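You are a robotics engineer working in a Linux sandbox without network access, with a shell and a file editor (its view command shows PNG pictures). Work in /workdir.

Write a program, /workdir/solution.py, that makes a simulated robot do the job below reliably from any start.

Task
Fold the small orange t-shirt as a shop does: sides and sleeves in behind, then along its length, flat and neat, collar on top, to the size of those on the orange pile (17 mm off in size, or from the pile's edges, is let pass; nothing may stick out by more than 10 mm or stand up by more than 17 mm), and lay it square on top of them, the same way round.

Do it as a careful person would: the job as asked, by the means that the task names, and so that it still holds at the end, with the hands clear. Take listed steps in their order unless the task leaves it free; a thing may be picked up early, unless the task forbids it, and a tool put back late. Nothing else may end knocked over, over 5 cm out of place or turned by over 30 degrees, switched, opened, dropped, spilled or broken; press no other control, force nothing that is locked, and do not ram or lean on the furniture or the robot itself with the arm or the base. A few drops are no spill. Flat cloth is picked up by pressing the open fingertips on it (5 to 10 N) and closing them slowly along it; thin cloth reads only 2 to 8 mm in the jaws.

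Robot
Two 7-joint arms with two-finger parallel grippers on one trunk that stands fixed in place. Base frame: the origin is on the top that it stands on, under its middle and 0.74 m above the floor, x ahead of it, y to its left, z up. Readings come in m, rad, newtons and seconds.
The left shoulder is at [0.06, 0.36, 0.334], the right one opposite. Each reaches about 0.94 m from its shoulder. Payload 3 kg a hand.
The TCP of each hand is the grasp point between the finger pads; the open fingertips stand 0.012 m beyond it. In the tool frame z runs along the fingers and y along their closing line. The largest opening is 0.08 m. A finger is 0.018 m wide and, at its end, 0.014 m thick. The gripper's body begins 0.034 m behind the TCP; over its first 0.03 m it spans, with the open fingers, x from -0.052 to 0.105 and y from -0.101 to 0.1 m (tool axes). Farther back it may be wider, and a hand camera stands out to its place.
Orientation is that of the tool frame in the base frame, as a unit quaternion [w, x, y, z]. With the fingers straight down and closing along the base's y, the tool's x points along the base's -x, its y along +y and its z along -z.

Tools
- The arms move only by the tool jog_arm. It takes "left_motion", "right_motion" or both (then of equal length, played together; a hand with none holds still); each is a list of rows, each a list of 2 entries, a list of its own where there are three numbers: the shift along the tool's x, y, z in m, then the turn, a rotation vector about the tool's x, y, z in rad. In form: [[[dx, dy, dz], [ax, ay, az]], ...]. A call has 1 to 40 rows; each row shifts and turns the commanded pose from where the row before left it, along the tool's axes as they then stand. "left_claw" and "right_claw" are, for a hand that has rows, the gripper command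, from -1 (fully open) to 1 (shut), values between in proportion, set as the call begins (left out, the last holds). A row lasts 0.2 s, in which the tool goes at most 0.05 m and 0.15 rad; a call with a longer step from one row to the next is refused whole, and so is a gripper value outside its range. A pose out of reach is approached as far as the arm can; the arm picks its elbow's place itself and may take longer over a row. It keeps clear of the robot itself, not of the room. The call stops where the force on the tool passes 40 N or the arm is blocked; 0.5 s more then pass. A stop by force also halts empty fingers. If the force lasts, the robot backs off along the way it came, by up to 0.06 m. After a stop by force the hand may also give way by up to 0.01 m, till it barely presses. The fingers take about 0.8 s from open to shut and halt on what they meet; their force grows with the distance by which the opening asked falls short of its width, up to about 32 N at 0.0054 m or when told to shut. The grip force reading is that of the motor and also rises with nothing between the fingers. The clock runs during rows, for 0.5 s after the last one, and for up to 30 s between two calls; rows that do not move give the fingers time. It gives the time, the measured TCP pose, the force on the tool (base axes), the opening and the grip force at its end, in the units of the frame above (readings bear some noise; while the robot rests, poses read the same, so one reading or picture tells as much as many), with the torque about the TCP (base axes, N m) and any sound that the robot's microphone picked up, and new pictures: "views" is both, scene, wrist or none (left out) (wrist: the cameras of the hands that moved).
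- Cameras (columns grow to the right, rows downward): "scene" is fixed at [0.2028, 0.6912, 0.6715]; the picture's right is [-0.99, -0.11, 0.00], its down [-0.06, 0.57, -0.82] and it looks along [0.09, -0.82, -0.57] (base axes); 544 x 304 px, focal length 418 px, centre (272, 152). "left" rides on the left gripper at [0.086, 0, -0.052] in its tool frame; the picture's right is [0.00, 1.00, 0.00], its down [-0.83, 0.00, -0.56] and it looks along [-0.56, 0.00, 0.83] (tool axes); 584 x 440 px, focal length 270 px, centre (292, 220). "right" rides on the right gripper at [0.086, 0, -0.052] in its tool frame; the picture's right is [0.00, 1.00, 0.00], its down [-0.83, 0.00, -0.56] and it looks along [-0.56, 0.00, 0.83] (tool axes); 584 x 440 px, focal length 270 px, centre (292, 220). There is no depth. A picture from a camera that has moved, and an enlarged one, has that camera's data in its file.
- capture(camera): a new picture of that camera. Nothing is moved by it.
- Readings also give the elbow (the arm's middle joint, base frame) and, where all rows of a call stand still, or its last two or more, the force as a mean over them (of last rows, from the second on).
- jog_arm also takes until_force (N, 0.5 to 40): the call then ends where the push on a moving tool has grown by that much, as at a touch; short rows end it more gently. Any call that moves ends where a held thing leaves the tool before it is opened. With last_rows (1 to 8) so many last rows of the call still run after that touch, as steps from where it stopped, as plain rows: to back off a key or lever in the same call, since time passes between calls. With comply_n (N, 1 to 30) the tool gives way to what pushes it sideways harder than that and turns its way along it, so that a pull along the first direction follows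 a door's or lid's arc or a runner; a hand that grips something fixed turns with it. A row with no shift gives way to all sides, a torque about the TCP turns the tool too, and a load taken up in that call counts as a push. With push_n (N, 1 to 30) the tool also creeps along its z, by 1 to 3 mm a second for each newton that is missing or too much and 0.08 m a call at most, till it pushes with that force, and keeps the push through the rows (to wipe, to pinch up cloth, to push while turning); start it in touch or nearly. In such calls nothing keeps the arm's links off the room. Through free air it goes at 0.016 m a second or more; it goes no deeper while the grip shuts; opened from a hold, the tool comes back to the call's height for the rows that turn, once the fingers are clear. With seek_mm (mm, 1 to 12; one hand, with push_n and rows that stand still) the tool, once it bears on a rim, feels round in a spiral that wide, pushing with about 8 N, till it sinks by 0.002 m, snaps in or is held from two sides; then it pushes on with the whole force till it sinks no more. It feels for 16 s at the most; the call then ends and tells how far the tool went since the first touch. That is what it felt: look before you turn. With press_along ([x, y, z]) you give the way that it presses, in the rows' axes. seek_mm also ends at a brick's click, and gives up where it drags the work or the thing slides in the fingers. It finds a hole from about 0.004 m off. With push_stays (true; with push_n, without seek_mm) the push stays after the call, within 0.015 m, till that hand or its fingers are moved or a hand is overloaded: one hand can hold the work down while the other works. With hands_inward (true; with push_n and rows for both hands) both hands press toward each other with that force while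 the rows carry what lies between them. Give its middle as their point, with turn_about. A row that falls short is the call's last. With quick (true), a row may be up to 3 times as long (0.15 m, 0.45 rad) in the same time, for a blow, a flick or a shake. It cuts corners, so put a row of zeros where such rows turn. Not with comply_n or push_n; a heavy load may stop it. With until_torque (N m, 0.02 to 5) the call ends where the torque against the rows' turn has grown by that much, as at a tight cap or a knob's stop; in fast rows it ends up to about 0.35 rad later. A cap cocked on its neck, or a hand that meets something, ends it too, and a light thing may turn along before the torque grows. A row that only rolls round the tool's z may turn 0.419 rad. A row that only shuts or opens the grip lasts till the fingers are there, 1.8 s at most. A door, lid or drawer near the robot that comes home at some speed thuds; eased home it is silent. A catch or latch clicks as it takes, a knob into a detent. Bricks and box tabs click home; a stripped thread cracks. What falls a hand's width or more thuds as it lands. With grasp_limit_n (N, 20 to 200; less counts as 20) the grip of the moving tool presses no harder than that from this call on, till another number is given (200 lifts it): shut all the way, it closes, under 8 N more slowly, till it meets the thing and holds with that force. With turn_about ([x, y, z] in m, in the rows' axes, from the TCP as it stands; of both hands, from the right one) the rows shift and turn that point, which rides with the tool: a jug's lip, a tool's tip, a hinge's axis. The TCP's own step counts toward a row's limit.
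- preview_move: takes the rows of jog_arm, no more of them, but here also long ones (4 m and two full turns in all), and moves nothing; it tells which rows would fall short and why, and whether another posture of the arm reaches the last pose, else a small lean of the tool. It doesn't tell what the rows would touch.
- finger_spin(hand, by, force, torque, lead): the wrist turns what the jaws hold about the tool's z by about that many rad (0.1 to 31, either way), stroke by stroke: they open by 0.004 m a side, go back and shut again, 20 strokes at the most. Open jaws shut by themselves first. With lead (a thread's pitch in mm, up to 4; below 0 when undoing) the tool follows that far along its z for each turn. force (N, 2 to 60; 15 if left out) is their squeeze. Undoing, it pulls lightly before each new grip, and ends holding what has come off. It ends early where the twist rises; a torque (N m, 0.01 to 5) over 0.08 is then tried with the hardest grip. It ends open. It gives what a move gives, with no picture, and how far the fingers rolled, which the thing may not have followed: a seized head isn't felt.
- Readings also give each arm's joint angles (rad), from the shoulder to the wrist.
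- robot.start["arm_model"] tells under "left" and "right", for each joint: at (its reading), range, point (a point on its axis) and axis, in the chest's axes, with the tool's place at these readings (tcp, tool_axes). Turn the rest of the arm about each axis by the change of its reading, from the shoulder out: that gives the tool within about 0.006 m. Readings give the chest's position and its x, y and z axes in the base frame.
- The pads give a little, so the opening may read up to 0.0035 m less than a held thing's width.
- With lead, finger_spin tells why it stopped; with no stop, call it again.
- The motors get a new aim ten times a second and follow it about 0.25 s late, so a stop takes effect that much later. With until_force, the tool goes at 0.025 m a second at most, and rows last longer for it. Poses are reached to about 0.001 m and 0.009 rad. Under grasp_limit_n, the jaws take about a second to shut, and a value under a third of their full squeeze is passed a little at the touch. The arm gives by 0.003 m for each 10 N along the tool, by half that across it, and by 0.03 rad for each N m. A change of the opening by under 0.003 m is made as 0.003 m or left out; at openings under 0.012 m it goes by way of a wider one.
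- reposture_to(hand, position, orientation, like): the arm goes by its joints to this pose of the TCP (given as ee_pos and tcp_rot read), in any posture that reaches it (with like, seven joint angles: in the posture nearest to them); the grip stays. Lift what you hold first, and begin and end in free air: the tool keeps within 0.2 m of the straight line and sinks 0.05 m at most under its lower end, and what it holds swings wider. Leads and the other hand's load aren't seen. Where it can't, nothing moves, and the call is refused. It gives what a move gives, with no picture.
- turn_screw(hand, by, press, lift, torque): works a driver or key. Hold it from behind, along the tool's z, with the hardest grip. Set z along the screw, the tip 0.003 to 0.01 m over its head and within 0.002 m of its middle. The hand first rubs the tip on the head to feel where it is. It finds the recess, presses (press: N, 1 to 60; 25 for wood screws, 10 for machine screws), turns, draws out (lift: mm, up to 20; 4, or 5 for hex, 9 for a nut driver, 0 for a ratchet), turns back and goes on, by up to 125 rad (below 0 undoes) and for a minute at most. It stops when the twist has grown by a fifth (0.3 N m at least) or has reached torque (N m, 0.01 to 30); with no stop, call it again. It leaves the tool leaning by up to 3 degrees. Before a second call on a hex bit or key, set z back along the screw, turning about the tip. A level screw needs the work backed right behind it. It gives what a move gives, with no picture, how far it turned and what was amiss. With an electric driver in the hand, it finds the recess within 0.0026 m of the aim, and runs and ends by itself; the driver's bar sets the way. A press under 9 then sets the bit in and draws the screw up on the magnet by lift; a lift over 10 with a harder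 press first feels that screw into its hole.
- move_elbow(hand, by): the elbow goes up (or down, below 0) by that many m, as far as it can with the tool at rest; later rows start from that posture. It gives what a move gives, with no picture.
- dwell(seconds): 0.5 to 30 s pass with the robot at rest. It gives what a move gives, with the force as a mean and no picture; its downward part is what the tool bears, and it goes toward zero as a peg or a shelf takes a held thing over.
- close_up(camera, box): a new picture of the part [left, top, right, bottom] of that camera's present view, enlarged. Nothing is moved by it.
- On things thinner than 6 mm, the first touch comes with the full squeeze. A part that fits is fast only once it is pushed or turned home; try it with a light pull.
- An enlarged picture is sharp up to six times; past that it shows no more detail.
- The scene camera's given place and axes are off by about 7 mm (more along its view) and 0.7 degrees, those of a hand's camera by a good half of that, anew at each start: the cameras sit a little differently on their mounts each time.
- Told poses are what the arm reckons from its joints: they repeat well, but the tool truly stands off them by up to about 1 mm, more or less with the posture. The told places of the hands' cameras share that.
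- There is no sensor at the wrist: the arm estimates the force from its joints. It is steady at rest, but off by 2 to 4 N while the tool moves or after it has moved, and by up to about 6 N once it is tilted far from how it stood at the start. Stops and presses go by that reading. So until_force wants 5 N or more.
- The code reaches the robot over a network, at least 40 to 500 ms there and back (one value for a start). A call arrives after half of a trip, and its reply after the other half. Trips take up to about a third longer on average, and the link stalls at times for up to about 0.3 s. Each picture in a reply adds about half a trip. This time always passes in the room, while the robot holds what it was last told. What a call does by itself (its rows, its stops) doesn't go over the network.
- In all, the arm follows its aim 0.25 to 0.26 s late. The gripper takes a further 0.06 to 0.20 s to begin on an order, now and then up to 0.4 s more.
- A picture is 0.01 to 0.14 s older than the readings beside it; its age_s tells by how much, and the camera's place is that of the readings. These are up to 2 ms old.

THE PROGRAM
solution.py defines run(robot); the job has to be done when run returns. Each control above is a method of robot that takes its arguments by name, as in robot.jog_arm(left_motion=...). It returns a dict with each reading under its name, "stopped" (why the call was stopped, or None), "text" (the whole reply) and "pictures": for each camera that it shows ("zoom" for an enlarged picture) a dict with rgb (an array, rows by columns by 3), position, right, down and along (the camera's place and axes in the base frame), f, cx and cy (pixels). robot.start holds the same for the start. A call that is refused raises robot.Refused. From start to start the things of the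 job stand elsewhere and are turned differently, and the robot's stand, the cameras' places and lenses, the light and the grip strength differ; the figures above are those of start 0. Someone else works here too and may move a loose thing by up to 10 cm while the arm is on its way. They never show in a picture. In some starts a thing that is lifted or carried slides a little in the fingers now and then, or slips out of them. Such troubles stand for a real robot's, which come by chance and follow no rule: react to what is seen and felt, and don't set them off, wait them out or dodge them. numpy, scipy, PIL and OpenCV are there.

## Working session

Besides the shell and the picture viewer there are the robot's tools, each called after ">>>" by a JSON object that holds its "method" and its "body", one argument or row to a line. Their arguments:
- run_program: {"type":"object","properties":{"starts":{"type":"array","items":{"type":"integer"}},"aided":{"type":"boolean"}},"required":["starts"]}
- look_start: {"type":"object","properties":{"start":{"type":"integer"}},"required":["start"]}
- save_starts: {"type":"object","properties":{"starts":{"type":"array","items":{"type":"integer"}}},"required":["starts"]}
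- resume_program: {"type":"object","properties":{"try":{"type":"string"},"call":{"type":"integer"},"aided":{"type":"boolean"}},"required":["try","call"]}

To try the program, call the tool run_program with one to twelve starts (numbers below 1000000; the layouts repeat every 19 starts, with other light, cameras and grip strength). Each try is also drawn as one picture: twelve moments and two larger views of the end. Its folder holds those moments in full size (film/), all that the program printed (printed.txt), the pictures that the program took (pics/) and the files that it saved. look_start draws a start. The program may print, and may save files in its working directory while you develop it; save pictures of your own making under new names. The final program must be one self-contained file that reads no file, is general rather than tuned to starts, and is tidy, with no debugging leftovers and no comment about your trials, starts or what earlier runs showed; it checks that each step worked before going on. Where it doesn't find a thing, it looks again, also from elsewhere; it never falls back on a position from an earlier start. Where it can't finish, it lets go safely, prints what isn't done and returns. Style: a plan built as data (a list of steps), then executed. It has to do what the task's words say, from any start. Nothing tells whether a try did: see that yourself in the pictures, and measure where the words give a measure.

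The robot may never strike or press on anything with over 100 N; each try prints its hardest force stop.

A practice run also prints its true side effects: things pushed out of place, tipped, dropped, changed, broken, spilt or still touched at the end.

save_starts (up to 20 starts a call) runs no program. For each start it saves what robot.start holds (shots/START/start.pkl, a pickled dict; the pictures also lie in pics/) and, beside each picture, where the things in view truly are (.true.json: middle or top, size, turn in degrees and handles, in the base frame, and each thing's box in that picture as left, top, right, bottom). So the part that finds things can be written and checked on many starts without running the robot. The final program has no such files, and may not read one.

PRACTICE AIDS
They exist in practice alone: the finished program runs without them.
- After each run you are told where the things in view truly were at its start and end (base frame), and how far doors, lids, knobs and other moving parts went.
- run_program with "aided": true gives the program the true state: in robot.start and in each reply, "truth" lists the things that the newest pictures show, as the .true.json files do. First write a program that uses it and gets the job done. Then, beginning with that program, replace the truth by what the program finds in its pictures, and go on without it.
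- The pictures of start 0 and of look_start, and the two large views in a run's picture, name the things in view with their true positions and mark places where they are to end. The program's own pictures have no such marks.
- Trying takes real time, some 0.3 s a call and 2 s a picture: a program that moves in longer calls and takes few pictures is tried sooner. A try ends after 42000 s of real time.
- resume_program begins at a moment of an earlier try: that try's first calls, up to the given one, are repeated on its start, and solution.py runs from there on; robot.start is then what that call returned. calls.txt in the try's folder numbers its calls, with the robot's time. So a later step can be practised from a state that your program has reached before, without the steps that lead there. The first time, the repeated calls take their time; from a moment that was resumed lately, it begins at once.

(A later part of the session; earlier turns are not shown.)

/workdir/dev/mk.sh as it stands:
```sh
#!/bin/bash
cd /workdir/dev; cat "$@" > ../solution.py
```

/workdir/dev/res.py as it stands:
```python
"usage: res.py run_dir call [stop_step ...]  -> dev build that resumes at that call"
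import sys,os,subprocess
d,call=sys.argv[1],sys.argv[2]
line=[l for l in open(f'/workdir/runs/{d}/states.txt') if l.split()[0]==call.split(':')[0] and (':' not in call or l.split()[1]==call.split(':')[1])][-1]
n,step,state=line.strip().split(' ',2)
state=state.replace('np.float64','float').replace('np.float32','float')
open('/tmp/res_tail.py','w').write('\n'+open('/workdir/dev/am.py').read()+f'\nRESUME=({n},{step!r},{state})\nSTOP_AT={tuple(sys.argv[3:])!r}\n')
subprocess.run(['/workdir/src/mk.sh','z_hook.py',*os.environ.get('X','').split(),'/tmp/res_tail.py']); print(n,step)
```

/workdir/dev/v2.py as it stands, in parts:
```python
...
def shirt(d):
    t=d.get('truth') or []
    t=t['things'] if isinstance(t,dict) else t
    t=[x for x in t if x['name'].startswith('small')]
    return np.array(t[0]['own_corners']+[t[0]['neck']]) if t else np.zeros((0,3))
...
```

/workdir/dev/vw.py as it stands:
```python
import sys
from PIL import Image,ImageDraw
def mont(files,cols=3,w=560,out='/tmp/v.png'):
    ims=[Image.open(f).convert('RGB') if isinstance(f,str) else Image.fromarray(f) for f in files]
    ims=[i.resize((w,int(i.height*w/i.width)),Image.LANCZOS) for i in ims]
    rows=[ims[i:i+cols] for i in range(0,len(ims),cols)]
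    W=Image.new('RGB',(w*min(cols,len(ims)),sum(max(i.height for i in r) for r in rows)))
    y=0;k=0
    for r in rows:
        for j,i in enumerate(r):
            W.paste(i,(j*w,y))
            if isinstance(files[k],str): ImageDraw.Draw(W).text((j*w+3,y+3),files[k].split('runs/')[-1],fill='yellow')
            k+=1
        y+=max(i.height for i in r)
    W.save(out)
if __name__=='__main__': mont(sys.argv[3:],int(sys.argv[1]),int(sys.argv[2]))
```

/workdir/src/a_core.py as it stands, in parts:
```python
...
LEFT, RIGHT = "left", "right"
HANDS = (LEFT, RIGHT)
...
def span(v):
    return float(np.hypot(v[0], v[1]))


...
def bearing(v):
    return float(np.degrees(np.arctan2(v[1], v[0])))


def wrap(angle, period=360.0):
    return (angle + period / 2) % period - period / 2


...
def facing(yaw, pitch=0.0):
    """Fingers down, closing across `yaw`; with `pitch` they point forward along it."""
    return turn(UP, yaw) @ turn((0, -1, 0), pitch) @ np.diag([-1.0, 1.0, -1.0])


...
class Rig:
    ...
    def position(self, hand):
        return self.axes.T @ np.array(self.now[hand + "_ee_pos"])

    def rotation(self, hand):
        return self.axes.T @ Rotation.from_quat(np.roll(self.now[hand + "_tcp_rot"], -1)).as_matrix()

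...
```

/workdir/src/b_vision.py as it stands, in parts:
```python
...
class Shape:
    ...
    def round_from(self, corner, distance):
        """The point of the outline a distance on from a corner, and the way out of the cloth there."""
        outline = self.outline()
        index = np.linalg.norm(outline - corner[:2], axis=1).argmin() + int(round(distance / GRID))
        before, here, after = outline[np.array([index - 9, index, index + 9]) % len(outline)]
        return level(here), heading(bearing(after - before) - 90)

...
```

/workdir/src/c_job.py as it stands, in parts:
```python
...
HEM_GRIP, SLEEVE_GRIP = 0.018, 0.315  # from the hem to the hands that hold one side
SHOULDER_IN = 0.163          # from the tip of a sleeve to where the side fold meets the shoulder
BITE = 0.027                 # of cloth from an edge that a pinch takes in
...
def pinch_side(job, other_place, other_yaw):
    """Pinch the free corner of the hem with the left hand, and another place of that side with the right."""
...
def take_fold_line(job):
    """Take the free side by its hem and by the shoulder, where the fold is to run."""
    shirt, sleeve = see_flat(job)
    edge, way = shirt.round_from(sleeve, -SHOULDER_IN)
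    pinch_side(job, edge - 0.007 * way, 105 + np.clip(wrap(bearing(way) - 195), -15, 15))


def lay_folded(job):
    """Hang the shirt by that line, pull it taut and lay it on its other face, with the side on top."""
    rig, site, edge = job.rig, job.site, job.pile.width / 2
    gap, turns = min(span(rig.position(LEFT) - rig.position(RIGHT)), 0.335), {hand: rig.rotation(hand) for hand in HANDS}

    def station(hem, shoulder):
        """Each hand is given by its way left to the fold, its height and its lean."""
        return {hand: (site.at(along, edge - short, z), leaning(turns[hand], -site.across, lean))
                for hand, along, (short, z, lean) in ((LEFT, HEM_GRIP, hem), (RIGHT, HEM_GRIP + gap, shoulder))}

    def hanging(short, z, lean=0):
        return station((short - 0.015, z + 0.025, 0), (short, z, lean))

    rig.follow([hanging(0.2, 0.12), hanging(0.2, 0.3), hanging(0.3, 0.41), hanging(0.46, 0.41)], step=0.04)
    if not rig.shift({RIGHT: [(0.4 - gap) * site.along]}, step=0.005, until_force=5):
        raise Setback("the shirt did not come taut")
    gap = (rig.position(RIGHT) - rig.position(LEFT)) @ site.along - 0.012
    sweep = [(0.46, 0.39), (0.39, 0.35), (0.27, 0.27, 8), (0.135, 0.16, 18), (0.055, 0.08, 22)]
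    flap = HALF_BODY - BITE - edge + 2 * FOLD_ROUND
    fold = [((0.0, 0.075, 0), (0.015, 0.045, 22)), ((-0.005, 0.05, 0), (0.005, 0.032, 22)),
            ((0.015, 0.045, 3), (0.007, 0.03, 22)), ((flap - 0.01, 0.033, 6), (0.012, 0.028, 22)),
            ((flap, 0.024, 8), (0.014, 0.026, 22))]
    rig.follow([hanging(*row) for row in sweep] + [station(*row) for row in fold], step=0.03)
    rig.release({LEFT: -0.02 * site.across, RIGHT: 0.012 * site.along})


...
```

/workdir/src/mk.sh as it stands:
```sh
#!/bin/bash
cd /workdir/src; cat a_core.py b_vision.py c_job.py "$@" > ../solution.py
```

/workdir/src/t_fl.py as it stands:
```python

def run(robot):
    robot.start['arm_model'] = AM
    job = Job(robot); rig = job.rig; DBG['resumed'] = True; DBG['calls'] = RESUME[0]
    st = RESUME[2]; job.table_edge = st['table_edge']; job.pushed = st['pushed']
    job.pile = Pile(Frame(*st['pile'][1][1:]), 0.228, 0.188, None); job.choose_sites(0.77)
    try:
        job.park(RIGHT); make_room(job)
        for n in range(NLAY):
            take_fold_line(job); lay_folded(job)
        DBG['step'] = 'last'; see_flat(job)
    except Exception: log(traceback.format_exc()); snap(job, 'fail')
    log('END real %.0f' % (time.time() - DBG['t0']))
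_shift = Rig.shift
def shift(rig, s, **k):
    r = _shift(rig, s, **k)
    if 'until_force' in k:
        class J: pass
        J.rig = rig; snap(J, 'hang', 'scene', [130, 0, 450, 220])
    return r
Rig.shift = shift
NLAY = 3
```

```bash
cd /workdir; cat dev/lg.sh dev/v2.py; ls runs/031_start15; cat runs/031_start15/log.txt | cut -c1-260; nproc; free -g
```

```text
#!/bin/bash
for d in "$@"; do echo "#### $d"; sed -e 's/array//g; s/corners.*//; s/  */ /g; s/\[ /[/g; s/ \]/]/g; s/ real [0-9]*//' /workdir/runs/$d/log.txt | grep -v "^ pinch\|^ touch" | cut -c1-230; done
"v2.py cols px [o cx cy half z] files : raw pictures, or ortho views in the table frame (x up, y left)"
import sys,pickle,numpy as np,cv2; sys.path.insert(0,'/workdir/dev')
from vw import mont
def proj(p,P):
    d=np.asarray(P,float)-np.array(p['position']); z=np.maximum(d@np.array(p['along']),1e-3)
    return np.stack([p['cx']+p['f']*(d@np.array(p['right']))/z,p['cy']+p['f']*(d@np.array(p['down']))/z],-1)
COL=[(0,255,0),(0,255,0),(0,255,255),(0,255,255),(255,0,255)]
def shirt(d):
    t=d.get('truth') or []
    t=t['things'] if isinstance(t,dict) else t
    t=[x for x in t if x['name'].startswith('small')]
    return np.array(t[0]['own_corners']+[t[0]['neck']]) if t else np.zeros((0,3))
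def label(o,f): cv2.putText(o,f.split('runs/')[-1][:-4].replace('start','s'),(3,o.shape[0]-6),0,0.5,(255,255,0),1); return o
def raw(f):
    d=pickle.load(open(f,'rb')); p=d['pic']; o=p['rgb'].copy()
    for k,uv in enumerate(proj(p,shirt(d))): cv2.circle(o,tuple(int(x) for x in np.clip(uv,-99,999)),4,COL[k],1)
    return label(o,f)
def orth(f,cx,cy,half,z,px):
    d=pickle.load(open(f,'rb')); p=d['pic']; res=2*half/px; x1,y1=cx+half,cy+half
    X,Y=np.meshgrid(x1-res*np.arange(px),y1-res*np.arange(px),indexing='ij')
    uv=(proj(p,np.stack([X,Y,np.full_like(X,z)],-1)@d['axes'].T)-0.5).astype(np.float32)
    o=cv2.remap(p['rgb'],uv[...,0],uv[...,1],cv2.INTER_LINEAR); g=o.copy()
    st=0.05 if half<0.22 else 0.1
    for x in np.arange(-0.8,1,st):
        r=int(round((x1-x)/res)); cv2.line(g,(0,r),(2000,r),(0,255,0),1); r=int(round((y1-x)/res)); cv2.line(g,(r,0),(r,2000),(0,255,0),1)
    o=cv2.addWeighted(o,0.85,g,0.15,0)
    for x in np.arange(-0.8,1,0.1):
        cv2.putText(o,'%.1f'%x,(0,int((x1-x)/res)),0,0.35,(0,255,255)); cv2.putText(o,'%.1f'%x,(int((y1-x)/res),10),0,0.35,(0,255,255))
    for k,q in enumerate(shirt(d)@d['axes']): cv2.circle(o,(int((y1-q[1])/res),int((x1-q[0])/res)),4,COL[k],1)
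    return label(o,f)
if __name__=='__main__':
    a=sys.argv; cols,px=int(a[1]),int(a[2])
    ims=[orth(f,*map(float,a[4:8]),px) for f in a[8:]] if a[3]=='o' else [raw(f) for f in a[3:]]
    mont(ims,cols,px)
01_survey.pkl
02_bring_into_reach.pkl
03_pick_up.pkl
04_pick_up.pkl
05_take_hem_corner.pkl
06_take_hem_corner.pkl
07_take_other_sleeve.pkl
08_pick_up.pkl
09_pick_up.pkl
10_bring_into_reach.pkl
11_pick_up.pkl
12_pick_up.pkl
13_take_hem_corner.pkl
14_take_hem_corner.pkl
15_take_hem_corner.pkl
16_pick_up.pkl
17_pick_up.pkl
18_take_hem_corner.pkl
19_take_other_sleeve.pkl
20_take_free_side.pkl
21_take_free_side.pkl
22_fold_hem_up.pkl
23_turn_packet.pkl
24_fetch_board.pkl
25_fetch_board.pkl
26_fetch_board.pkl
27_lay_on_pile.pkl
calls.txt
film
film.png
log.txt
pics
printed.txt
solution.py
states.txt
STEP survey call 0 t=0 real 0
   pic 01_survey open 0.22 top 0.065 corners [[ 0.337 -0.147  0.003] [ 0.305 -0.094  0.002] [ 0.372 -0.062  0.001] [ 0.198 -0.147  0.002] [ 0.274 -0.054  0.002]]
STEP bring_into_reach call 5 t=9 real 11
   pic 02_bring_into_reach open 0.22 top 0.065 corners [[ 0.337 -0.147  0.003] [ 0.305 -0.094  0.002] [ 0.372 -0.062  0.001] [ 0.198 -0.147  0.002] [ 0.274 -0.054  0.002]]
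STEP pick_up call 7 t=12 real 15
   pic 03_pick_up open 0.22 top 0.065 corners [[ 0.337 -0.147  0.003] [ 0.305 -0.094  0.002] [ 0.372 -0.062  0.001] [ 0.198 -0.147  0.002] [ 0.274 -0.054  0.002]]
   pic 04_pick_up open 0.22 top 0.065 corners [[ 0.337 -0.147  0.003] [ 0.305 -0.094  0.002] [ 0.372 -0.062  0.001] [ 0.198 -0.147  0.002] [ 0.274 -0.054  0.002]]
   pinch {'r': (array([ 0.206, -0.153,  0.   ]), -74)}
   touch 15 ('r', array([ 0.206, -0.152,  0.019]), 0.0017, [1.5, -0.2, 6.1]) gap 0.475
STEP make_room call 16 t=27 real 200 ('r', 0.0017)
STEP draw_out call 16 t=27 real 200 ('r', 0.0017)
STEP take_hem_corner call 18 t=34 real 310 ('r', 0.0017)
   pic 05_take_hem_corner open 0.36 top 0.178 corners [[ 0.276 -0.163  0.007] [ 0.424 -0.161  0.002] [ 0.348 -0.066  0.001] [ 0.098 -0.305  0.168] [ 0.181 -0.235  0.002]]
   pinch {'l': (array([ 0.448, -0.124,  0.   ]), -68)}
   touch 24 ('l', array([ 0.448, -0.124,  0.02 ]), 0.0, [-0.9, 0.0, 5.7]) gap 0.393
   pic 06_take_hem_corner open 0.36 top 0.178 corners [[ 0.282 -0.156  0.006] [ 0.438 -0.159  0.002] [ 0.351 -0.055  0.001] [ 0.098 -0.305  0.168] [ 0.189 -0.228  0.002]]
   pinch {'l': (array([ 0.447, -0.108,  0.   ]), -41)}
   touch 31 ('l', array([ 0.448, -0.109,  0.02 ]), 0.003, [-1.5, -0.6, 6.3]) gap 0.400
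STEP lay_doubled call 31 t=53 real 681 ('l', 0.003) ('r', 0.0017)
   touch 33 ('r', array([ 0.271, -0.495,  0.379]), 0.0017, [-1.4, 1.1, 1.0]) gap 0.448
STEP take_other_sleeve call 38 t=70 real 902 ('l', 0.003)
   pic 07_take_other_sleeve open 0.43 top 0.117 corners [[ 0.3   -0.226  0.002] [ 0.478 -0.     0.011] [ 0.334 -0.023  0.002] [ 0.499 -0.398 -0.087] [ 0.366 -0.276  0.003]]
   pinch {'r': (array([ 0.341, -0.022,  0.   ]), 42)}
   note 41 jog_arm ['right hand out of reach, approached as far as the arm can: row 3 (row 3: the arm would meet the other arm; short by 0.031 m and 0.017 rad)']
   note 42 jog_arm ['right hand out of reach, approached as far as the arm can: row 2 (row 2: the arm would meet the other arm; short by 0.019 m and 0.0 rad)']
PRINT Could not take the other sleeve: the right hand did not get to its place.
STEP pick_up call 49 t=88 real 1017
   pic 08_pick_up open 0.39 top 0.056 corners [[ 0.3   -0.226  0.002] [ 0.46  -0.055  0.014] [ 0.334 -0.022  0.002] [ 0.498 -0.399 -0.087] [ 0.366 -0.275  0.003]]
   pic 09_pick_up open 0.39 top 0.056 corners [[ 0.3   -0.226  0.002] [ 0.46  -0.055  0.014] [ 0.334 -0.022  0.002] [ 0.498 -0.399 -0.087] [ 0.366 -0.275  0.003]]
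   pinch {'r': (array([ 0.505, -0.155,  0.   ]), -71)}
   touch 57 ('r', array([ 0.506, -0.155,  0.019]), 0.0, [1.5, -0.5, 6.2]) gap 0.262
PRINT Could not pick it up by a sleeve: no cloth in the right hand.
STEP bring_into_reach call 60 t=108 real 1113
   pic 10_bring_into_reach open 0.40 top 0.060 corners [[ 0.279 -0.244  0.002] [ 0.432 -0.063  0.013] [ 0.306 -0.035  0.004] [ 0.499 -0.397 -0.088] [ 0.35  -0.289  0.003]]
STEP pick_up call 62 t=111 real 1117
   pic 11_pick_up open 0.40 top 0.060 corners [[ 0.279 -0.244  0.002] [ 0.432 -0.063  0.013] [ 0.306 -0.035  0.004] [ 0.499 -0.397 -0.088] [ 0.35  -0.289  0.003]]
   pic 12_pick_up open 0.40 top 0.060 corners [[ 0.279 -0.244  0.002] [ 0.432 -0.063  0.013] [ 0.306 -0.035  0.004] [ 0.499 -0.397 -0.088] [ 0.35  -0.289  0.003]]
   pinch {'r': (array([ 0.448, -0.086,  0.   ]), -82)}
   touch 70 ('r', array([ 0.448, -0.086,  0.019]), 0.0033, [-1.4, -0.2, 4.7]) gap 0.239
STEP make_room call 71 t=127 real 1201 ('r', 0.003)
STEP draw_out call 71 t=127 real 1201 ('r', 0.003)
STEP take_hem_corner call 73 t=134 real 1251 ('r', 0.003)
   pic 13_take_hem_corner open 0.42 top 0.185 corners [[ 0.194 -0.258  0.018] [ 0.092 -0.288  0.164] [ 0.187 -0.247  0.001] [ 0.413 -0.052  0.007] [ 0.313 -0.183  0.002]]
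   pinch {'l': (array([ 0.407, -0.056,  0.   ]), -30)}
   touch 79 ('l', array([ 0.407, -0.056,  0.016]), 0.0, [-0.8, 1.1, 7.8]) gap 0.396
   pic 14_take_hem_corner open 0.43 top 0.185 corners [[ 0.198 -0.252  0.017] [ 0.093 -0.288  0.165] [ 0.19  -0.245  0.001] [ 0.421 -0.039  0.006] [ 0.316 -0.177  0.002]]
   pinch {'l': (array([ 0.415, -0.042,  0.   ]), -32)}
   touch 86 ('l', array([ 0.416, -0.041,  0.017]), 0.0, [-0.5, 1.4, 2.5]) gap 0.412
   pic 15_take_hem_corner open 0.43 top 0.185 corners [[ 0.199 -0.251  0.017] [ 0.093 -0.288  0.165] [ 0.191 -0.245  0.001] [ 0.421 -0.036  0.005] [ 0.317 -0.177  0.002]]
   pinch {'l': (array([ 0.416, -0.04 ,  0.   ]), -33)}
   touch 93 ('l', array([ 0.416, -0.04 ,  0.016]), 0.0, [-1.8, 1.8, 10.9]) gap 0.413
PRINT Could not take the corner of its hem: no cloth in the left hand.
STEP pick_up call 100 t=177 real 1623
   pic 16_pick_up open 0.44 top 0.050 corners [[ 0.202 -0.245  0.016] [ 0.088 -0.252  0.033] [ 0.194 -0.241  0.001] [ 0.415 -0.042  0.003] [ 0.32  -0.17   0.002]]
   pic 17_pick_up open 0.44 top 0.050 corners [[ 0.202 -0.245  0.016] [ 0.088 -0.252  0.033] [ 0.194 -0.241  0.001] [ 0.415 -0.042  0.003] [ 0.32  -0.17   0.002]]
   pinch {'r': (array([ 0.404, -0.043,  0.   ]), -26)}
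   touch 108 ('r', array([ 0.404, -0.042,  0.015]), 0.0023, [0.5, -1.3, 6.4]) gap 0.248
STEP make_room call 109 t=193 real 1708 ('r', 0.0023)
STEP draw_out call 109 t=193 real 1708 ('r', 0.0023)
STEP take_hem_corner call 111 t=199 real 1751 ('r', 0.0023)
   pic 18_take_hem_corner open 0.33 top 0.184 corners [[ 0.271 -0.22   0.019] [ 0.375 -0.102  0.002] [ 0.392 -0.209  0.013] [ 0.106 -0.314  0.179] [ 0.199 -0.161  0.063]]
   pinch {'l': (array([ 0.372, -0.107,  0.   ]), -81)}
   touch 117 ('l', array([ 0.372, -0.108,  0.015]), 0.003, [1.0, -2.0, 8.9]) gap 0.337
STEP lay_doubled call 117 t=209 real 1823 ('l', 0.003) ('r', 0.0023)
   touch 119 ('r', array([ 0.272, -0.495,  0.379]), 0.0023, [1.7, -0.5, 0.7]) gap 0.451
STEP take_other_sleeve call 124 t=226 real 1959 ('l', 0.003)
   pic 19_take_other_sleeve open 0.41 top 0.121 corners [[ 0.445 -0.147  0.001] [ 0.462 -0.057  0.115] [ 0.245 -0.144  0.001] [ 0.457 -0.317  0.035] [ 0.366 -0.354 -0.018]]
   pinch {'r': (array([ 0.249, -0.138,  0.   ]), 55)}
   touch 130 ('r', array([ 0.25 , -0.138,  0.015]), 0.0026, [1.2, 0.8, 4.5]) gap 0.234
STEP lay_flat call 130 t=235 real 2050 ('l', 0.003) ('r', 0.0026)
STEP take_free_side call 135 t=252 real 2161
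   pic 20_take_free_side open 0.67 top 0.031 corners [[ 0.467 -0.27   0.003] [ 0.469 -0.083  0.019] [ 0.163 -0.123  0.016] [ 0.151 -0.329  0.004] [ 0.11  -0.076  0.002]]
   flat [ 0.492 -0.146  0.   ] 170.1 [ 0.004 -0.133] [ 0.296 -0.237] it lies face up, its length is off
   pinch {'l': (array([ 0.448, -0.267,  0.   ]), -10), 'r': (array([ 0.168, -0.322,  0.   ]), -10)}
   touch 144 ('l', array([ 0.449, -0.267,  0.015]), 0.0026, [-1.3, 0.8, 6.0]) ('r', array([ 0.167, -0.322,  0.015]), 0.003, [0.8, 0.6, 6.0]) gap 0.287
PRINT Laying the shirt anew: it lies face up, its length is off
STEP lay_flat call 144 t=268 real 2206 ('l', 0.0026) ('r', 0.003)
STEP take_free_side call 149 t=286 real 2333
   pic 21_take_free_side open 0.69 top 0.038 corners [[ 0.486 -0.074  0.008] [ 0.445 -0.255  0.002] [ 0.148 -0.324  0.01 ] [ 0.148 -0.124  0.01 ] [ 0.081 -0.076  0.002]]
   flat [ 0.476 -0.118  0.   ] 175.7 [ 0.021 -0.155] [ 0.301 -0.233] 
   pinch {'l': (array([ 0.426, -0.262,  0.   ]), -4), 'r': (array([ 0.165, -0.32 ,  0.   ]), -4)}
   touch 158 ('l', array([ 0.426, -0.263,  0.015]), 0.0026, [-0.9, 2.9, 5.6]) ('r', array([ 0.165, -0.32 ,  0.015]), 0.0026, [-0.5, 0.7, 5.7]) gap 0.267
STEP fold_second_side call 158 t=302 real 2373 ('l', 0.0026) ('r', 0.0026)
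STEP fold_hem_up call 162 t=312 real 2452
   pic 22_fold_hem_up open 0.52 top 0.038 corners [[ 0.458 -0.168  0.008] [ 0.437 -0.286  0.012] [ 0.121 -0.185  0.019] [ 0.11  -0.233  0.006] [ 0.044 -0.187  0.002]]
   strip [ 0.447 -0.218  0.   ] 178.0 [0.413 0.186]
   pinch {'l': (array([ 0.445, -0.155,  0.003]), -92), 'r': (array([ 0.441, -0.279,  0.003]), 88)}
   touch 171 ('l', array([ 0.445, -0.156,  0.019]), 0.004, [-1.2, -1.8, 6.4]) ('r', array([ 0.44 , -0.278,  0.019]), 0.0026, [1.5, -2.3, 5.5]) gap 0.122
STEP turn_packet call 177 t=344 real 2622
   pic 23_turn_packet open 0.32 top 0.053 corners [[ 0.127 -0.153  0.031] [ 0.128 -0.279  0.013] [ 0.134 -0.185  0.018] [ 0.123 -0.233  0.006] [ 0.057 -0.187  0.002]]
   strip [ 0.295 -0.212  0.   ] 178.1 [0.247 0.19 ]
STEP fetch_board call 186 t=366 real 2736
   pic 24_fetch_board open 0.32 top 0.049 corners [[ 0.151 -0.24   0.024] [ 0.291 -0.286  0.019] [ 0.179 -0.243  0.018] [ 0.218 -0.274  0.006] [ 0.147 -0.314  0.002]]
   touch 191 ('l', array([ 0.839, -0.039,  0.015]), 0.0799, [-0.9, 0.7, -0.1]) gap 0.985
   pic 25_fetch_board open 0.32 top 0.049 corners [[ 0.151 -0.24   0.024] [ 0.291 -0.286  0.019] [ 0.179 -0.243  0.018] [ 0.218 -0.274  0.006] [ 0.147 -0.314  0.002]]
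   pic 26_fetch_board open 0.32 top 0.049 corners [[ 0.151 -0.24   0.024] [ 0.291 -0.286  0.019] [ 0.179 -0.243  0.018] [ 0.218 -0.274  0.006] [ 0.147 -0.314  0.002]]
STEP lay_on_pile call 197 t=393 real 2774
   pic 27_lay_on_pile open 0.32 top 0.049 corners [[ 0.151 -0.24   0.024] [ 0.291 -0.286  0.019] [ 0.179 -0.243  0.018] [ 0.218 -0.274  0.006] [ 0.147 -0.314  0.002]]
   strip [ 0.265 -0.106  0.   ] 250.1 [0.249 0.212]
   pinch {'l': (array([ 0.266, -0.319,  0.006]), 160), 'r': (array([ 0.127, -0.269,  0.006]), -20)}
   touch 205 ('l', array([ 0.265, -0.318,  0.018]), 0.0073, [-0.4, 2.3, 6.6]) ('r', array([ 0.128, -0.268,  0.016]), 0.0023, [0.0, -0.5, 6.1]) gap 0.146
STEP square_up call 212 t=436 real 3136
STOPPED
END real 3136
2
               total        used        free      shared  buff/cache   available
Mem:               3           0           3           0           0           3
Swap:              0           0           0
```

View /workdir/start0/pics/000_scene.png

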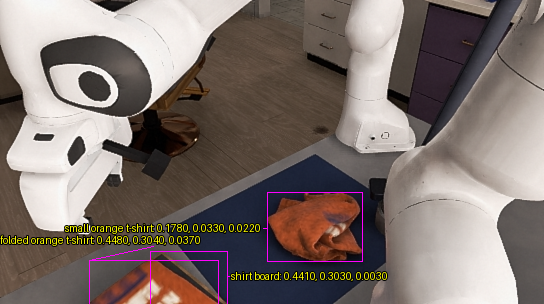

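```bash
cd /workdir/runs/031_start15; python3 ../../dev/v2.py 3 520 o 0.33 -0.2 0.3 0.01 20_*.pkl 21_*.pkl 22_*.pkl 23_*.pkl 26_*.pkl 27_*.pkl
```

```text
(no output)
```

View /tmp/v.png

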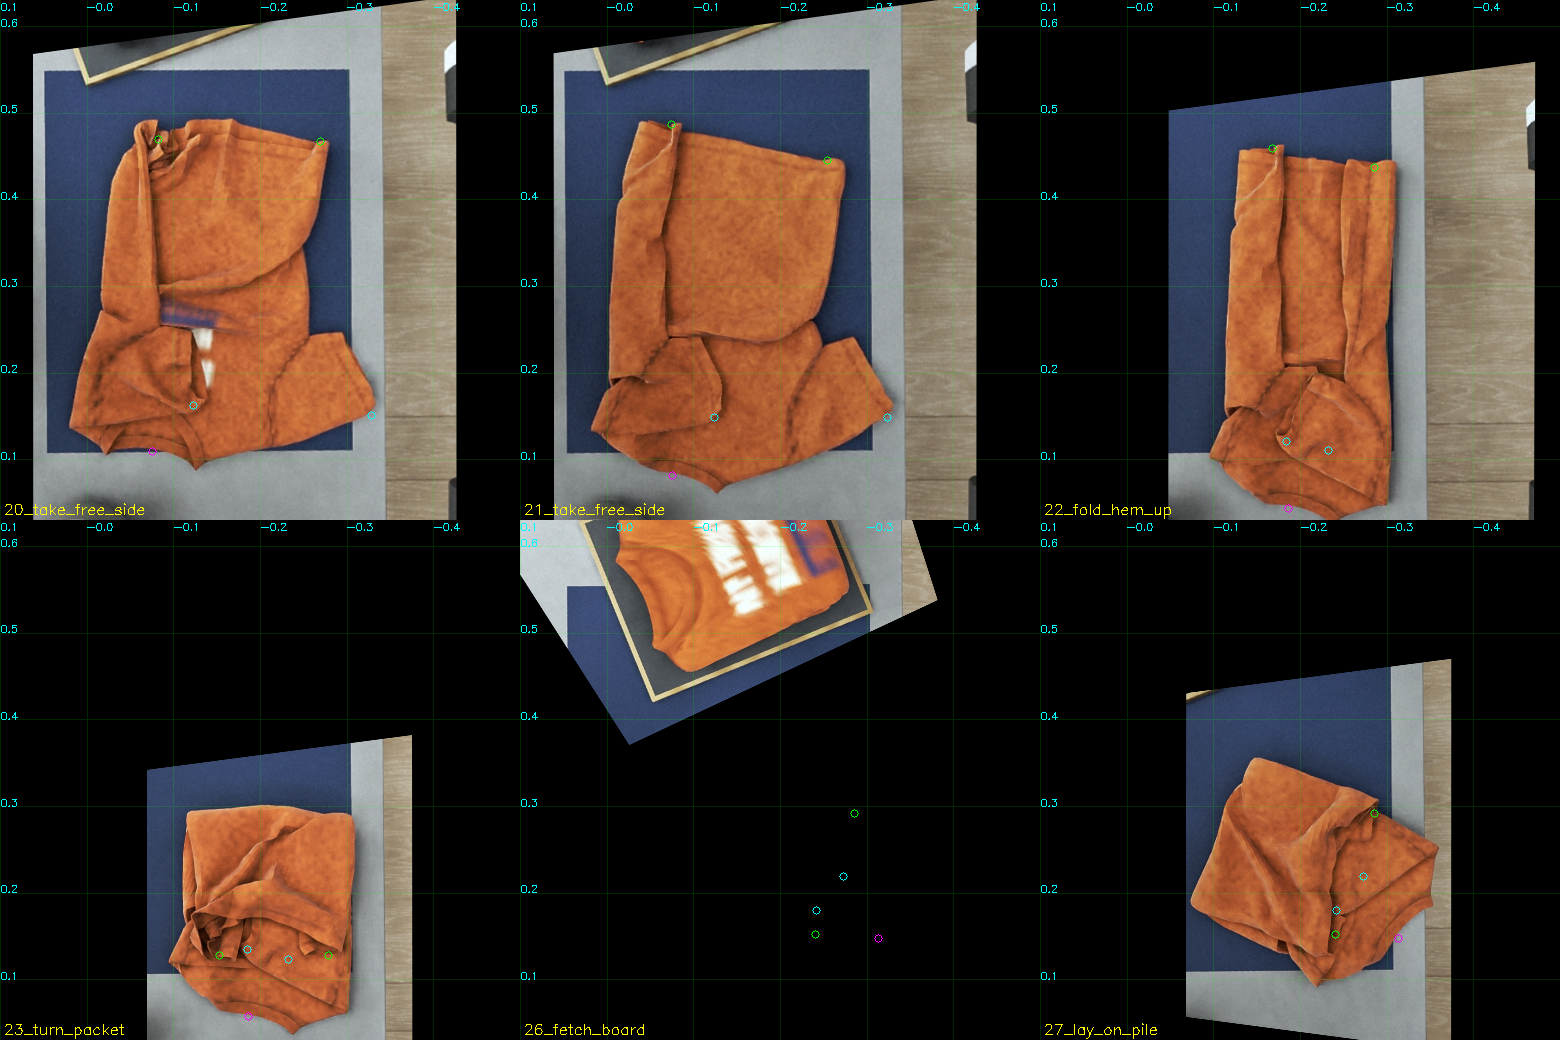

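View /workdir/runs/031_start15/film.png

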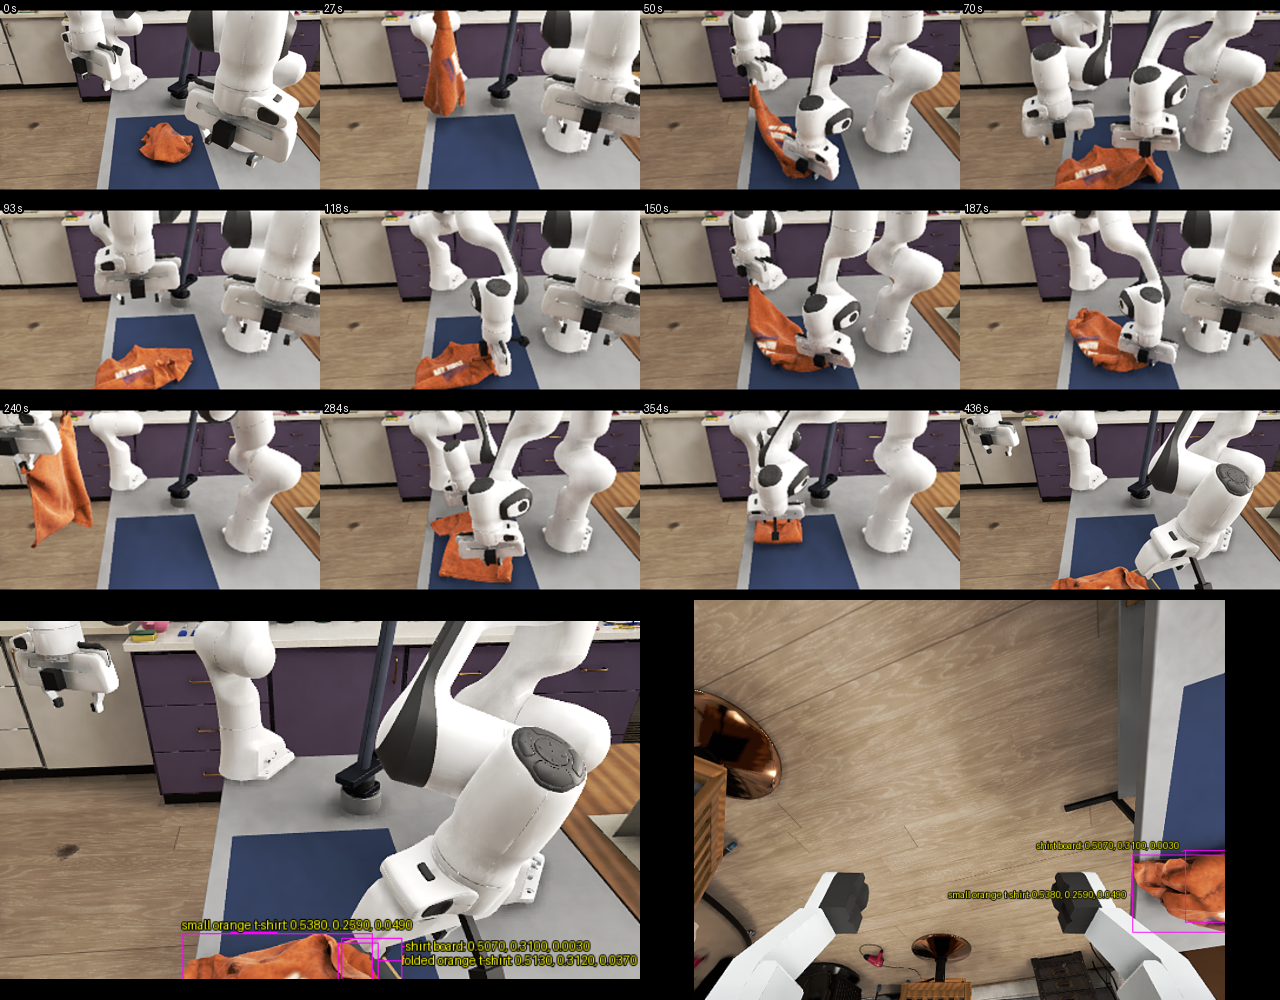

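```bash
cd /workdir; cp -r src /tmp/src_bak_0; python3 - <<'E'
p='src/c_job.py'; s=open(p).read()
s=s.replace("SHOULDER_IN = 0.163 ","SHOULDER_IN = 0.174 ")
s=s.replace("""    edge, way = shirt.round_from(sleeve, -SHOULDER_IN)
    pinch_side(job, edge - 0.007 * way, 105 + np.clip(wrap(bearing(way) - 195), -15, 15))
""","""    edge, _ = shirt.round_from(sleeve, -SHOULDER_IN)
    pinch_side(job, edge - 0.014 * job.flat.frame.along, job.flat.frame.angle)
""")
s=s.replace("""    gap, turns = min(span(rig.position(LEFT) - rig.position(RIGHT)), 0.335), {hand: rig.rotation(hand) for hand in HANDS}
""","""    gap = min(span(rig.position(LEFT) - rig.position(RIGHT)), 0.335)
    turns = {LEFT: facing(site.angle - 180), RIGHT: facing(site.angle)}
""")
s=s.replace("""    sweep = [(0.46, 0.39), (0.39, 0.35), (0.27, 0.27, 8), (0.135, 0.16, 18), (0.055, 0.08, 22)]""","""    sweep = [(0.46, 0.39), (0.39, 0.35), (0.27, 0.27, 5), (0.135, 0.16, 10), (0.055, 0.08, 12)]""")
s=s.replace("""    fold = [((0.0, 0.075, 0), (0.015, 0.045, 22)), ((-0.005, 0.05, 0), (0.005, 0.032, 22)),
            ((0.015, 0.045, 3), (0.007, 0.03, 22)), ((flap - 0.01, 0.033, 6), (0.012, 0.028, 22)),
            ((flap, 0.024, 8), (0.014, 0.026, 22))]""","""    fold = [((0.0, 0.075, 0), (0.02, 0.045, 12)), ((-0.005, 0.05, 0), (0.012, 0.03, 12)),
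            ((0.015, 0.045, 3), (0.012, 0.028, 12)), ((flap - 0.01, 0.033, 6), (0.012, 0.026, 12)),
            ((flap, 0.024, 8), (0.012, 0.024, 12))]""")
open(p,'w').write(s)
E
cat dev/mock.py | head -120
```

```text
import sys,os,pickle,numpy as np,cv2
from scipy.spatial.transform import Rotation as Rot
G={}; exec(open('/workdir/solution.py').read(),G); globals().update({k:G[k] for k in 'Arm point heading turn UP Frame level HANDS'.split()})
sys.path.insert(0,'/workdir/dev'); from tab import TAB
os.makedirs('/tmp/mock',exist_ok=True); os.chdir('/tmp/mock')
AX=turn(UP,45)
MAT={0:(-0.044,-0.311),1:(-0.005,-0.305),2:(0.099,-0.416),3:(0.106,-0.464),5:(0.109,-0.455),7:(0.055,-0.302),9:(0.058,-0.404),15:(0.107,-0.306),17:(0,-0.417),18:(-0.092,-0.36),11:(0.115,-0.356)}
def segd(a,b,c,d):
    u=np.linspace(0,1,12)[:,None]; return np.linalg.norm((a+u*(b-a))[:,None]-(c+u*(d-c))[None],axis=-1).min()
class Robot:
    class Refused(Exception): pass
    def __init__(s,k):
        s.start=pickle.load(open(f'/workdir/shots/{k}/start.pkl','rb')); s.k=k; s.t=0
        s.arm={h:Arm(s.start['arm_model'][h],np.array(s.start['chest position'])) for h in HANDS}
        s.q={h:np.array(s.start[h+'_joint angles']) for h in HANDS}; s.w={h:0.08 for h in HANDS}; s.pile=Frame(AX.T@level(TAB[k][1]),TAB[k][2]+45); s.worst={}
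    def reply(s,stopped=None):
        r=dict(stopped=stopped,text='',time_s=s.t)
        for h in HANDS:
            p,R,_,_=s.arm[h].forward(s.q[h]); r.update({h+'_ee_pos':p,h+'_tcp_rot':np.roll(Rot.from_matrix(R).as_quat(),1),h+'_grip_width':s.w[h],h+'_wrist_force':[0,0,0]})
        return r
    def check(s):
        L={}; m={}
        for h in HANDS:
            p,R,P,_=s.arm[h].forward(s.q[h]); L[h]=[P[0],P[3],P[4],P[6],p-0.05*R[:,2]]
            m[h[0]+'lim']=np.minimum(s.q[h]-s.arm[h].low,s.arm[h].high-s.q[h]).min()
            m[h[0]+'pole']=min(segd(a,b,point(0,0,0),point(0,0,0.9)) for a,b in zip(L[h],L[h][1:]))-0.1
        m['arms']=min(segd(a,b,c,d) for a,b in zip(L['left'],L['left'][1:]) for c,d in zip(L['right'],L['right'][1:]))-0.14
        for k,v in m.items():
            if v<0.02:
                key=(G['DBG']['step'],k)
                if v<s.worst.get(key,(9,))[0]:
                    h='left' if k[0]=='l' else 'right'; s.worst[key]=(round(float(v),3),G['DBG']['calls'],(AX.T@s.arm[h].forward(s.q[h])[0]).round(2).tolist(),s.q[h].round(2).tolist())
    def jog_arm(s,**a):
        hs=[h for h in HANDS if h+'_motion' in a]; cmd={h:s.arm[h].forward(s.q[h])[:2] for h in hs}; p0=AX.T@s.arm['left'].forward(s.q['left'])[0]
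        assert len({len(a[h+'_motion']) for h in hs})==1 and len(a[hs[0]+'_motion'])<=40
        for i in range(len(a[hs[0]+'_motion'])):
            for h in hs:
                d,r=a[h+'_motion'][i]; assert np.linalg.norm(d)<=0.05 and np.linalg.norm(r)<=0.15
                p,R=cmd[h]; p=p+R@d; R=R@Rot.from_rotvec(r).as_matrix(); cmd[h]=p,R
                for j in range(4):
                    p1,R1,P,A=s.arm[h].forward(s.q[h]); J=np.vstack([np.cross(A,p1-P).T,A.T]); e=np.r_[p-p1,Rot.from_matrix(R@R1.T).as_rotvec()]
                    s.q[h]=s.q[h]+J.T@np.linalg.solve(J@J.T+1e-5*np.eye(6),e)
            s.check(); s.t+=0.2
        for h in hs:
            if h+'_claw' in a: assert -1<=a[h+'_claw']<=1; s.w[h]=max(0.003,0.04*(1-a[h+'_claw']))
        p1=AX.T@s.arm['left'].forward(s.q['left'])[0]
        if G['DBG']['step'] in('make_room','return_board','fetch_board') and p0[2]<0.02 and p1[2]<0.02 and np.linalg.norm(p1-p0)>0.03:
            d=level(p1-p0); s.pile=Frame(s.pile.origin+d*(1-0.031/np.linalg.norm(d)),s.pile.angle)
        s.t+=0.7; return s.reply('touch' if a.get('until_force')==5 else None)
    def reposture_to(s,hand,position,orientation,like=None):
        if like is None: print('  no IK',G['DBG']['step'],hand,AX.T@position); raise s.Refused('x')
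        q0=s.q[hand]
        for u in np.linspace(0,1,8): s.q[hand]=q0+u*(np.array(like)-q0); s.check()
        s.t+=4; return s.reply()
    def capture(s,camera): return s.close_up('left',[0,0,584,440])
    def close_up(s,camera,box):
        p,R,_,_=s.arm[camera].forward(s.q[camera]); z=584/(box[2]-box[0])
        pic=dict(position=p+R@[0.086,0,-0.052],right=R@[0,1,0],down=R@[-0.8265,0,-0.563],along=R@[-0.563,0,0.8265],f=270*z,cx=(292-box[0])*z,cy=(220-box[1])*z,rgb=np.full((int((box[3]-box[1])*z),584,3),150,np.uint8))
        P=G['Picture'](pic,AX)
        def poly(pts,c): cv2.fillPoly(pic['rgb'],[np.round(P.pixels(np.array(pts))).astype(np.int32)],c)
        def rect(F,a0,a1,l0,l1,z,c): poly([F.at(a0,l0,z),F.at(a0,l1,z),F.at(a1,l1,z),F.at(a1,l0,z)],c)
        mx,my=MAT[s.k]; F=Frame(point(mx,my),0); O=(215,100,45)
        rect(F,0,0.6,0.042,0.2,0,(150,120,95)); rect(F,0,0.444,-0.354,0,0,(45,60,110))
        rect(s.pile,-0.14,0.14,-0.115,0.115,0.006,(50,50,50)); rect(s.pile,-0.112,0.112,-0.093,0.093,0.032,O); rect(s.pile,-0.064,0.014,-0.05,0.05,0.046,(240,240,240))
        st=G['DBG']['step']; job=G.get('JOB')
        if st in('pick_up','bring_into_reach'):
            c=AX.T@level(TAB[s.k][0])
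            if st=='pick_up' and c[0]<0.185: c=point(0.215,-0.16)
            F=Frame(c,-140); poly([F.at(*x) for x in((0.115,0.045),(0.08,0.045),(0,0.1),(-0.09,0),(0,-0.1),(0.095,-0.047),(0.115,-0.047))],O)
        if st=='take_hem_corner': F=Frame(point(0.38,-0.13),215); poly([F.at(*x) for x in((0,0),(0.15,0.06),(0.35,0),(0.15,-0.06))],O)
        if st=='take_opposite_corner': F=Frame(point(0.19,-0.26),35); poly([F.at(*x) for x in((0,0),(0.15,0.06),(0.3,0),(0.15,-0.06))],O)
        if st=='take_other_sleeve': poly([point(0.24,-0.15),point(0.45,-0.06),point(0.45,-0.35),point(0.3,-0.33)],O)
        if st in('take_fold_line','check_flat'): poly([job.site.at(*x) for x in((0,0.093),(0,-0.15),(0.24,-0.15),(0.225,-0.21),(0.315,-0.25),(0.38,-0.15),(0.425,-0.05),(0.425,0.05),(0.40,0.093))],O)
        if st=='fold_hem_up': rect(job.strip_site,0,0.425,-0.092,0.092,0.01,O)
        if st in('lay_on_pile','turn_packet'): rect(job.packet,0,0.24,-0.092,0.092,0.018,O)
        if st=='square_up' and not getattr(s,'nudged',0): s.nudged=1; rect(Frame(s.pile.at(0.015,0.015),s.pile.angle+6),-0.112,0.112,-0.093,0.093,0.06,O)
        s.t+=0.5; return {**s.reply(),'pictures':{'zoom':pic}}
_i=G['Job'].__init__
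def init(self,r): _i(self,r); G['JOB']=self
G['Job'].__init__=init
for k in map(int,sys.argv[1:]):
    if os.path.exists('log.txt'): os.remove('log.txt')
    r=Robot(k); G['run'](r); print(k,'t=%.0f'%r.t); [print('   ',*x) for x in r.worst.items()]; sys.stdout.flush(); os.system('grep PRINT log.txt | grep -v folded')
```

```bash
cd /workdir; sed -i "s/return s.reply('touch' if a.get('until_force')==5 else None)/return s.reply('touch' if a.get('until_force')==5 else None)/" dev/mock.py; python3 - <<'E'
p='/workdir/dev/mock.py'; s=open(p).read()
s=s.replace("        for i in range(len(a[hs[0]+'_motion'])):","        for i in range(len(a[hs[0]+'_motion']) if a.get('until_force')!=5 else 5):")
open(p,'w').write(s)
E
src/mk.sh z_hook.py; time python3 dev/mock.py 0 18 3
```

```text
0 t=394
    ('lay_flat', 'arms') (-0.004, 59, [0.22, -0.04, 0.26], [1.63, -0.12, -0.37, 2.44, 0.33, 0.67, -0.29])
    ('lay_flat', 'rpole') (0.001, 59, [0.23, 0.04, 0.15], [1.7, 0.26, -0.26, 2.31, 1.07, 0.44, -0.13])
    ('lay_folded', 'rpole') (-0.026, 76, [0.16, 0.01, 0.02], [1.43, 0.48, 0.11, 2.43, 0.8, 0.11, -3.04])
    ('check_flat', 'rpole') (-0.002, 78, [0.16, 0.01, 0.15], [1.65, 0.09, -0.18, 2.54, 0.42, 0.39, -2.67])
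    ('fold_hem_up', 'arms') (0.012, 96, [0.47, -0.3, 0.07], [0.68, 0.77, 0.03, 1.63, 0.49, 0.85, -2.0])
    ('turn_packet', 'arms') (0.013, 111, [0.12, -0.24, 0.04], [0.95, 0.22, -0.0, 2.89, 0.01, 0.04, 0.16])
    ('lay_on_pile', 'rlim') (-1.061, 137, [0.49, -0.02, 0.09], [3.92, -1.0, -2.57, 1.36, -0.96, 0.91, 0.72])
18 t=399
    ('lay_doubled', 'lpole') (0.018, 211, [0.47, -0.06, 0.12], [-1.02, -0.87, 1.52, 2.83, 1.22, 0.96, -0.02])
    ('take_other_sleeve', 'lpole') (0.018, 216, [0.47, -0.06, 0.12], [-1.02, -0.87, 1.52, 2.83, 1.22, 0.96, -0.02])
    ('lay_flat', 'lpole') (0.017, 224, [0.48, -0.13, 0.18], [-1.03, -0.9, 1.4, 2.64, 1.04, 1.11, 0.13])
    ('lay_flat', 'arms') (-0.01, 225, [0.22, -0.06, 0.25], [1.63, -0.1, -0.4, 2.48, 0.43, 0.62, -0.31])
    ('lay_folded', 'rpole') (-0.009, 242, [0.16, -0.03, 0.02], [1.35, 0.45, 0.14, 2.48, 0.91, 0.1, -3.2])
    ('check_flat', 'rpole') (0.02, 244, [0.16, -0.03, 0.15], [1.59, 0.04, -0.18, 2.61, 0.42, 0.38, -2.75])
    ('fold_hem_up', 'arms') (0.012, 262, [0.47, -0.34, 0.07], [0.62, 0.78, 0.03, 1.6, 0.47, 0.88, -2.04])
    ('turn_packet', 'arms') (0.013, 278, [0.12, -0.28, 0.04], [0.82, 0.22, 0.01, 2.9, -0.03, 0.0, 0.0])
    ('lay_on_pile', 'rlim') (-0.969, 303, [0.49, -0.07, 0.09], [3.83, -0.95, -2.56, 1.46, -0.98, 0.86, 0.7])
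3 t=359
    ('lay_flat', 'arms') (-0.002, 386, [0.22, -0.08, 0.26], [1.59, -0.17, -0.4, 2.49, 0.31, 0.69, -0.34])
    ('lay_folded', 'rpole') (-0.009, 403, [0.16, -0.03, 0.02], [1.35, 0.45, 0.14, 2.48, 0.91, 0.1, -3.2])
    ('check_flat', 'rpole') (0.02, 405, [0.16, -0.03, 0.15], [1.59, 0.04, -0.18, 2.61, 0.43, 0.38, -2.75])
    ('fold_hem_up', 'arms') (0.012, 423, [0.47, -0.34, 0.07], [0.62, 0.78, 0.03, 1.6, 0.47, 0.88, -2.04])
    ('turn_packet', 'arms') (0.013, 439, [0.12, -0.28, 0.04], [0.82, 0.22, 0.01, 2.9, -0.03, 0.0, 0.0])
    ('lay_on_pile', 'rlim') (-0.892, 464, [0.52, -0.17, 0.09], [3.75, -0.95, -2.61, 1.41, -0.91, 0.92, 0.86])
real	0m5.841s
user	0m5.698s
sys	0m0.330s
```

```bash
cd /workdir; X=t_fl.py python3 dev/res.py 022_start0 62
```

```text
62 take_free_side
```

>>> {"method": "resume_program", "body": {
  "try": "022_start0",
  "call": 62,
  "aided": true
}}

```text
start 0: the program ran to its end; ended at 171 s after 23 calls; force stops 0; side effects: kt board was pushed out of place; kt tee is still touched; picture: runs/033_start0/film.png
truly, at the start (base frame, m): small orange t-shirt middle [0.178, 0.033, 0.022], its own corners (two of the hem, then the upper outer ends) [[0.227, 0.007, 0.003], [0.171, 0.033, 0.002], [0.208, 0.097, 0.001], [0.114, -0.072, 0.002]], the middle of its top edge [0.122, 0.048, 0.002], 22% lying open; folded orange t-shirt middle [0.448, 0.304, 0.037], turned 57.0 degrees; folded orange t-shirt middle [0.432, 0.303, 0.016], turned 54.0 degrees; shirt board middle [0.441, 0.303, 0.003], turned 55.0 degrees
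truly, at the end (base frame, m): small orange t-shirt middle [0.482, -0.156, 0.274], its own corners (two of the hem, then the upper outer ends) [[0.656, -0.048, 0.12], [0.678, -0.007, 0.418], [0.437, -0.224, 0.293], [0.373, -0.206, 0.062]], the middle of its top edge [0.324, -0.274, 0.309], 16% lying open
```

```bash
cd /workdir/runs/033_start0; cat log.txt | cut -c1-250; ls; python3 ../../dev/v2.py 3 520 *.pkl
```

```text
STEP make_room call 63 t=125 real 6
   pic 01_make_room open 0.77 top 0.031 corners [[ 0.453 -0.134  0.014] [ 0.436 -0.328  0.002] [ 0.094 -0.34   0.008] [ 0.153 -0.139  0.013] [ 0.067 -0.084  0.002]]
   touch 68 ('l', array([ 0.526, -0.115,  0.015]), 0.08, [-1.6, -0.7, -0.4]) gap 0.693
   pic 02_make_room open 0.77 top 0.031 corners [[ 0.453 -0.134  0.014] [ 0.436 -0.328  0.002] [ 0.094 -0.34   0.008] [ 0.153 -0.139  0.013] [ 0.067 -0.084  0.002]]
STEP take_fold_line call 73 t=145 real 29
   pic 03_take_fold_line open 0.77 top 0.031 corners [[ 0.453 -0.134  0.014] [ 0.436 -0.328  0.002] [ 0.094 -0.34   0.008] [ 0.153 -0.139  0.013] [ 0.067 -0.084  0.002]]
   flat [ 0.469 -0.182  0.   ] 166.3 [ 0.004 -0.152] [ 0.33  -0.256] 
   pinch {'l': (array([ 0.413, -0.318,  0.   ]), -14, 'z0.0159'), 'r': (array([ 0.062, -0.189,  0.   ]), 166, 'z0.0175')}
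   touch 81 ('l', array([ 0.414, -0.318,  0.015]), 0.0022, [-1.7, 1.1, 6.1]) ('r', array([ 0.062, -0.189,  0.016]), 0.004, [1.5, 1.5, 5.4]) gap 0.375
STEP lay_folded call 81 t=162 real 93 ('l', 0.0022) ('r', 0.004)
   touch 83 ('r', array([ 0.056, -0.431,  0.408]), 0.004, [1.7, 3.9, -0.9]) gap 0.402
   snap hang open 0.16 top 0.431 corners [[ 0.43  -0.498  0.12 ] [ 0.474 -0.484  0.418] [ 0.15  -0.468  0.293] [ 0.119 -0.409  0.062] [ 0.035 -0.423  0.309]]
Traceback (most recent call last):
  File "solution.py", line 1204, in run
    take_fold_line(job); lay_folded(job)
                         ~~~~~~~~~~^^^^^
  File "solution.py", line 1181, in go
    return fn(job)
  File "solution.py", line 885, in lay_folded
    raise Setback("the shirt did not come taut")
<run_path>.Setback: the shirt did not come taut

   snap fail open 0.16 top 0.431 corners [[ 0.43  -0.498  0.12 ] [ 0.474 -0.484  0.418] [ 0.15  -0.468  0.293] [ 0.118 -0.409  0.062] [ 0.035 -0.423  0.309]]
END real 161
01_make_room.pkl
02_make_room.pkl
03_take_fold_line.pkl
04_hang.pkl
05_fail.pkl
calls.txt
film
film.png
log.txt
pics
printed.txt
solution.py
states.txt
```

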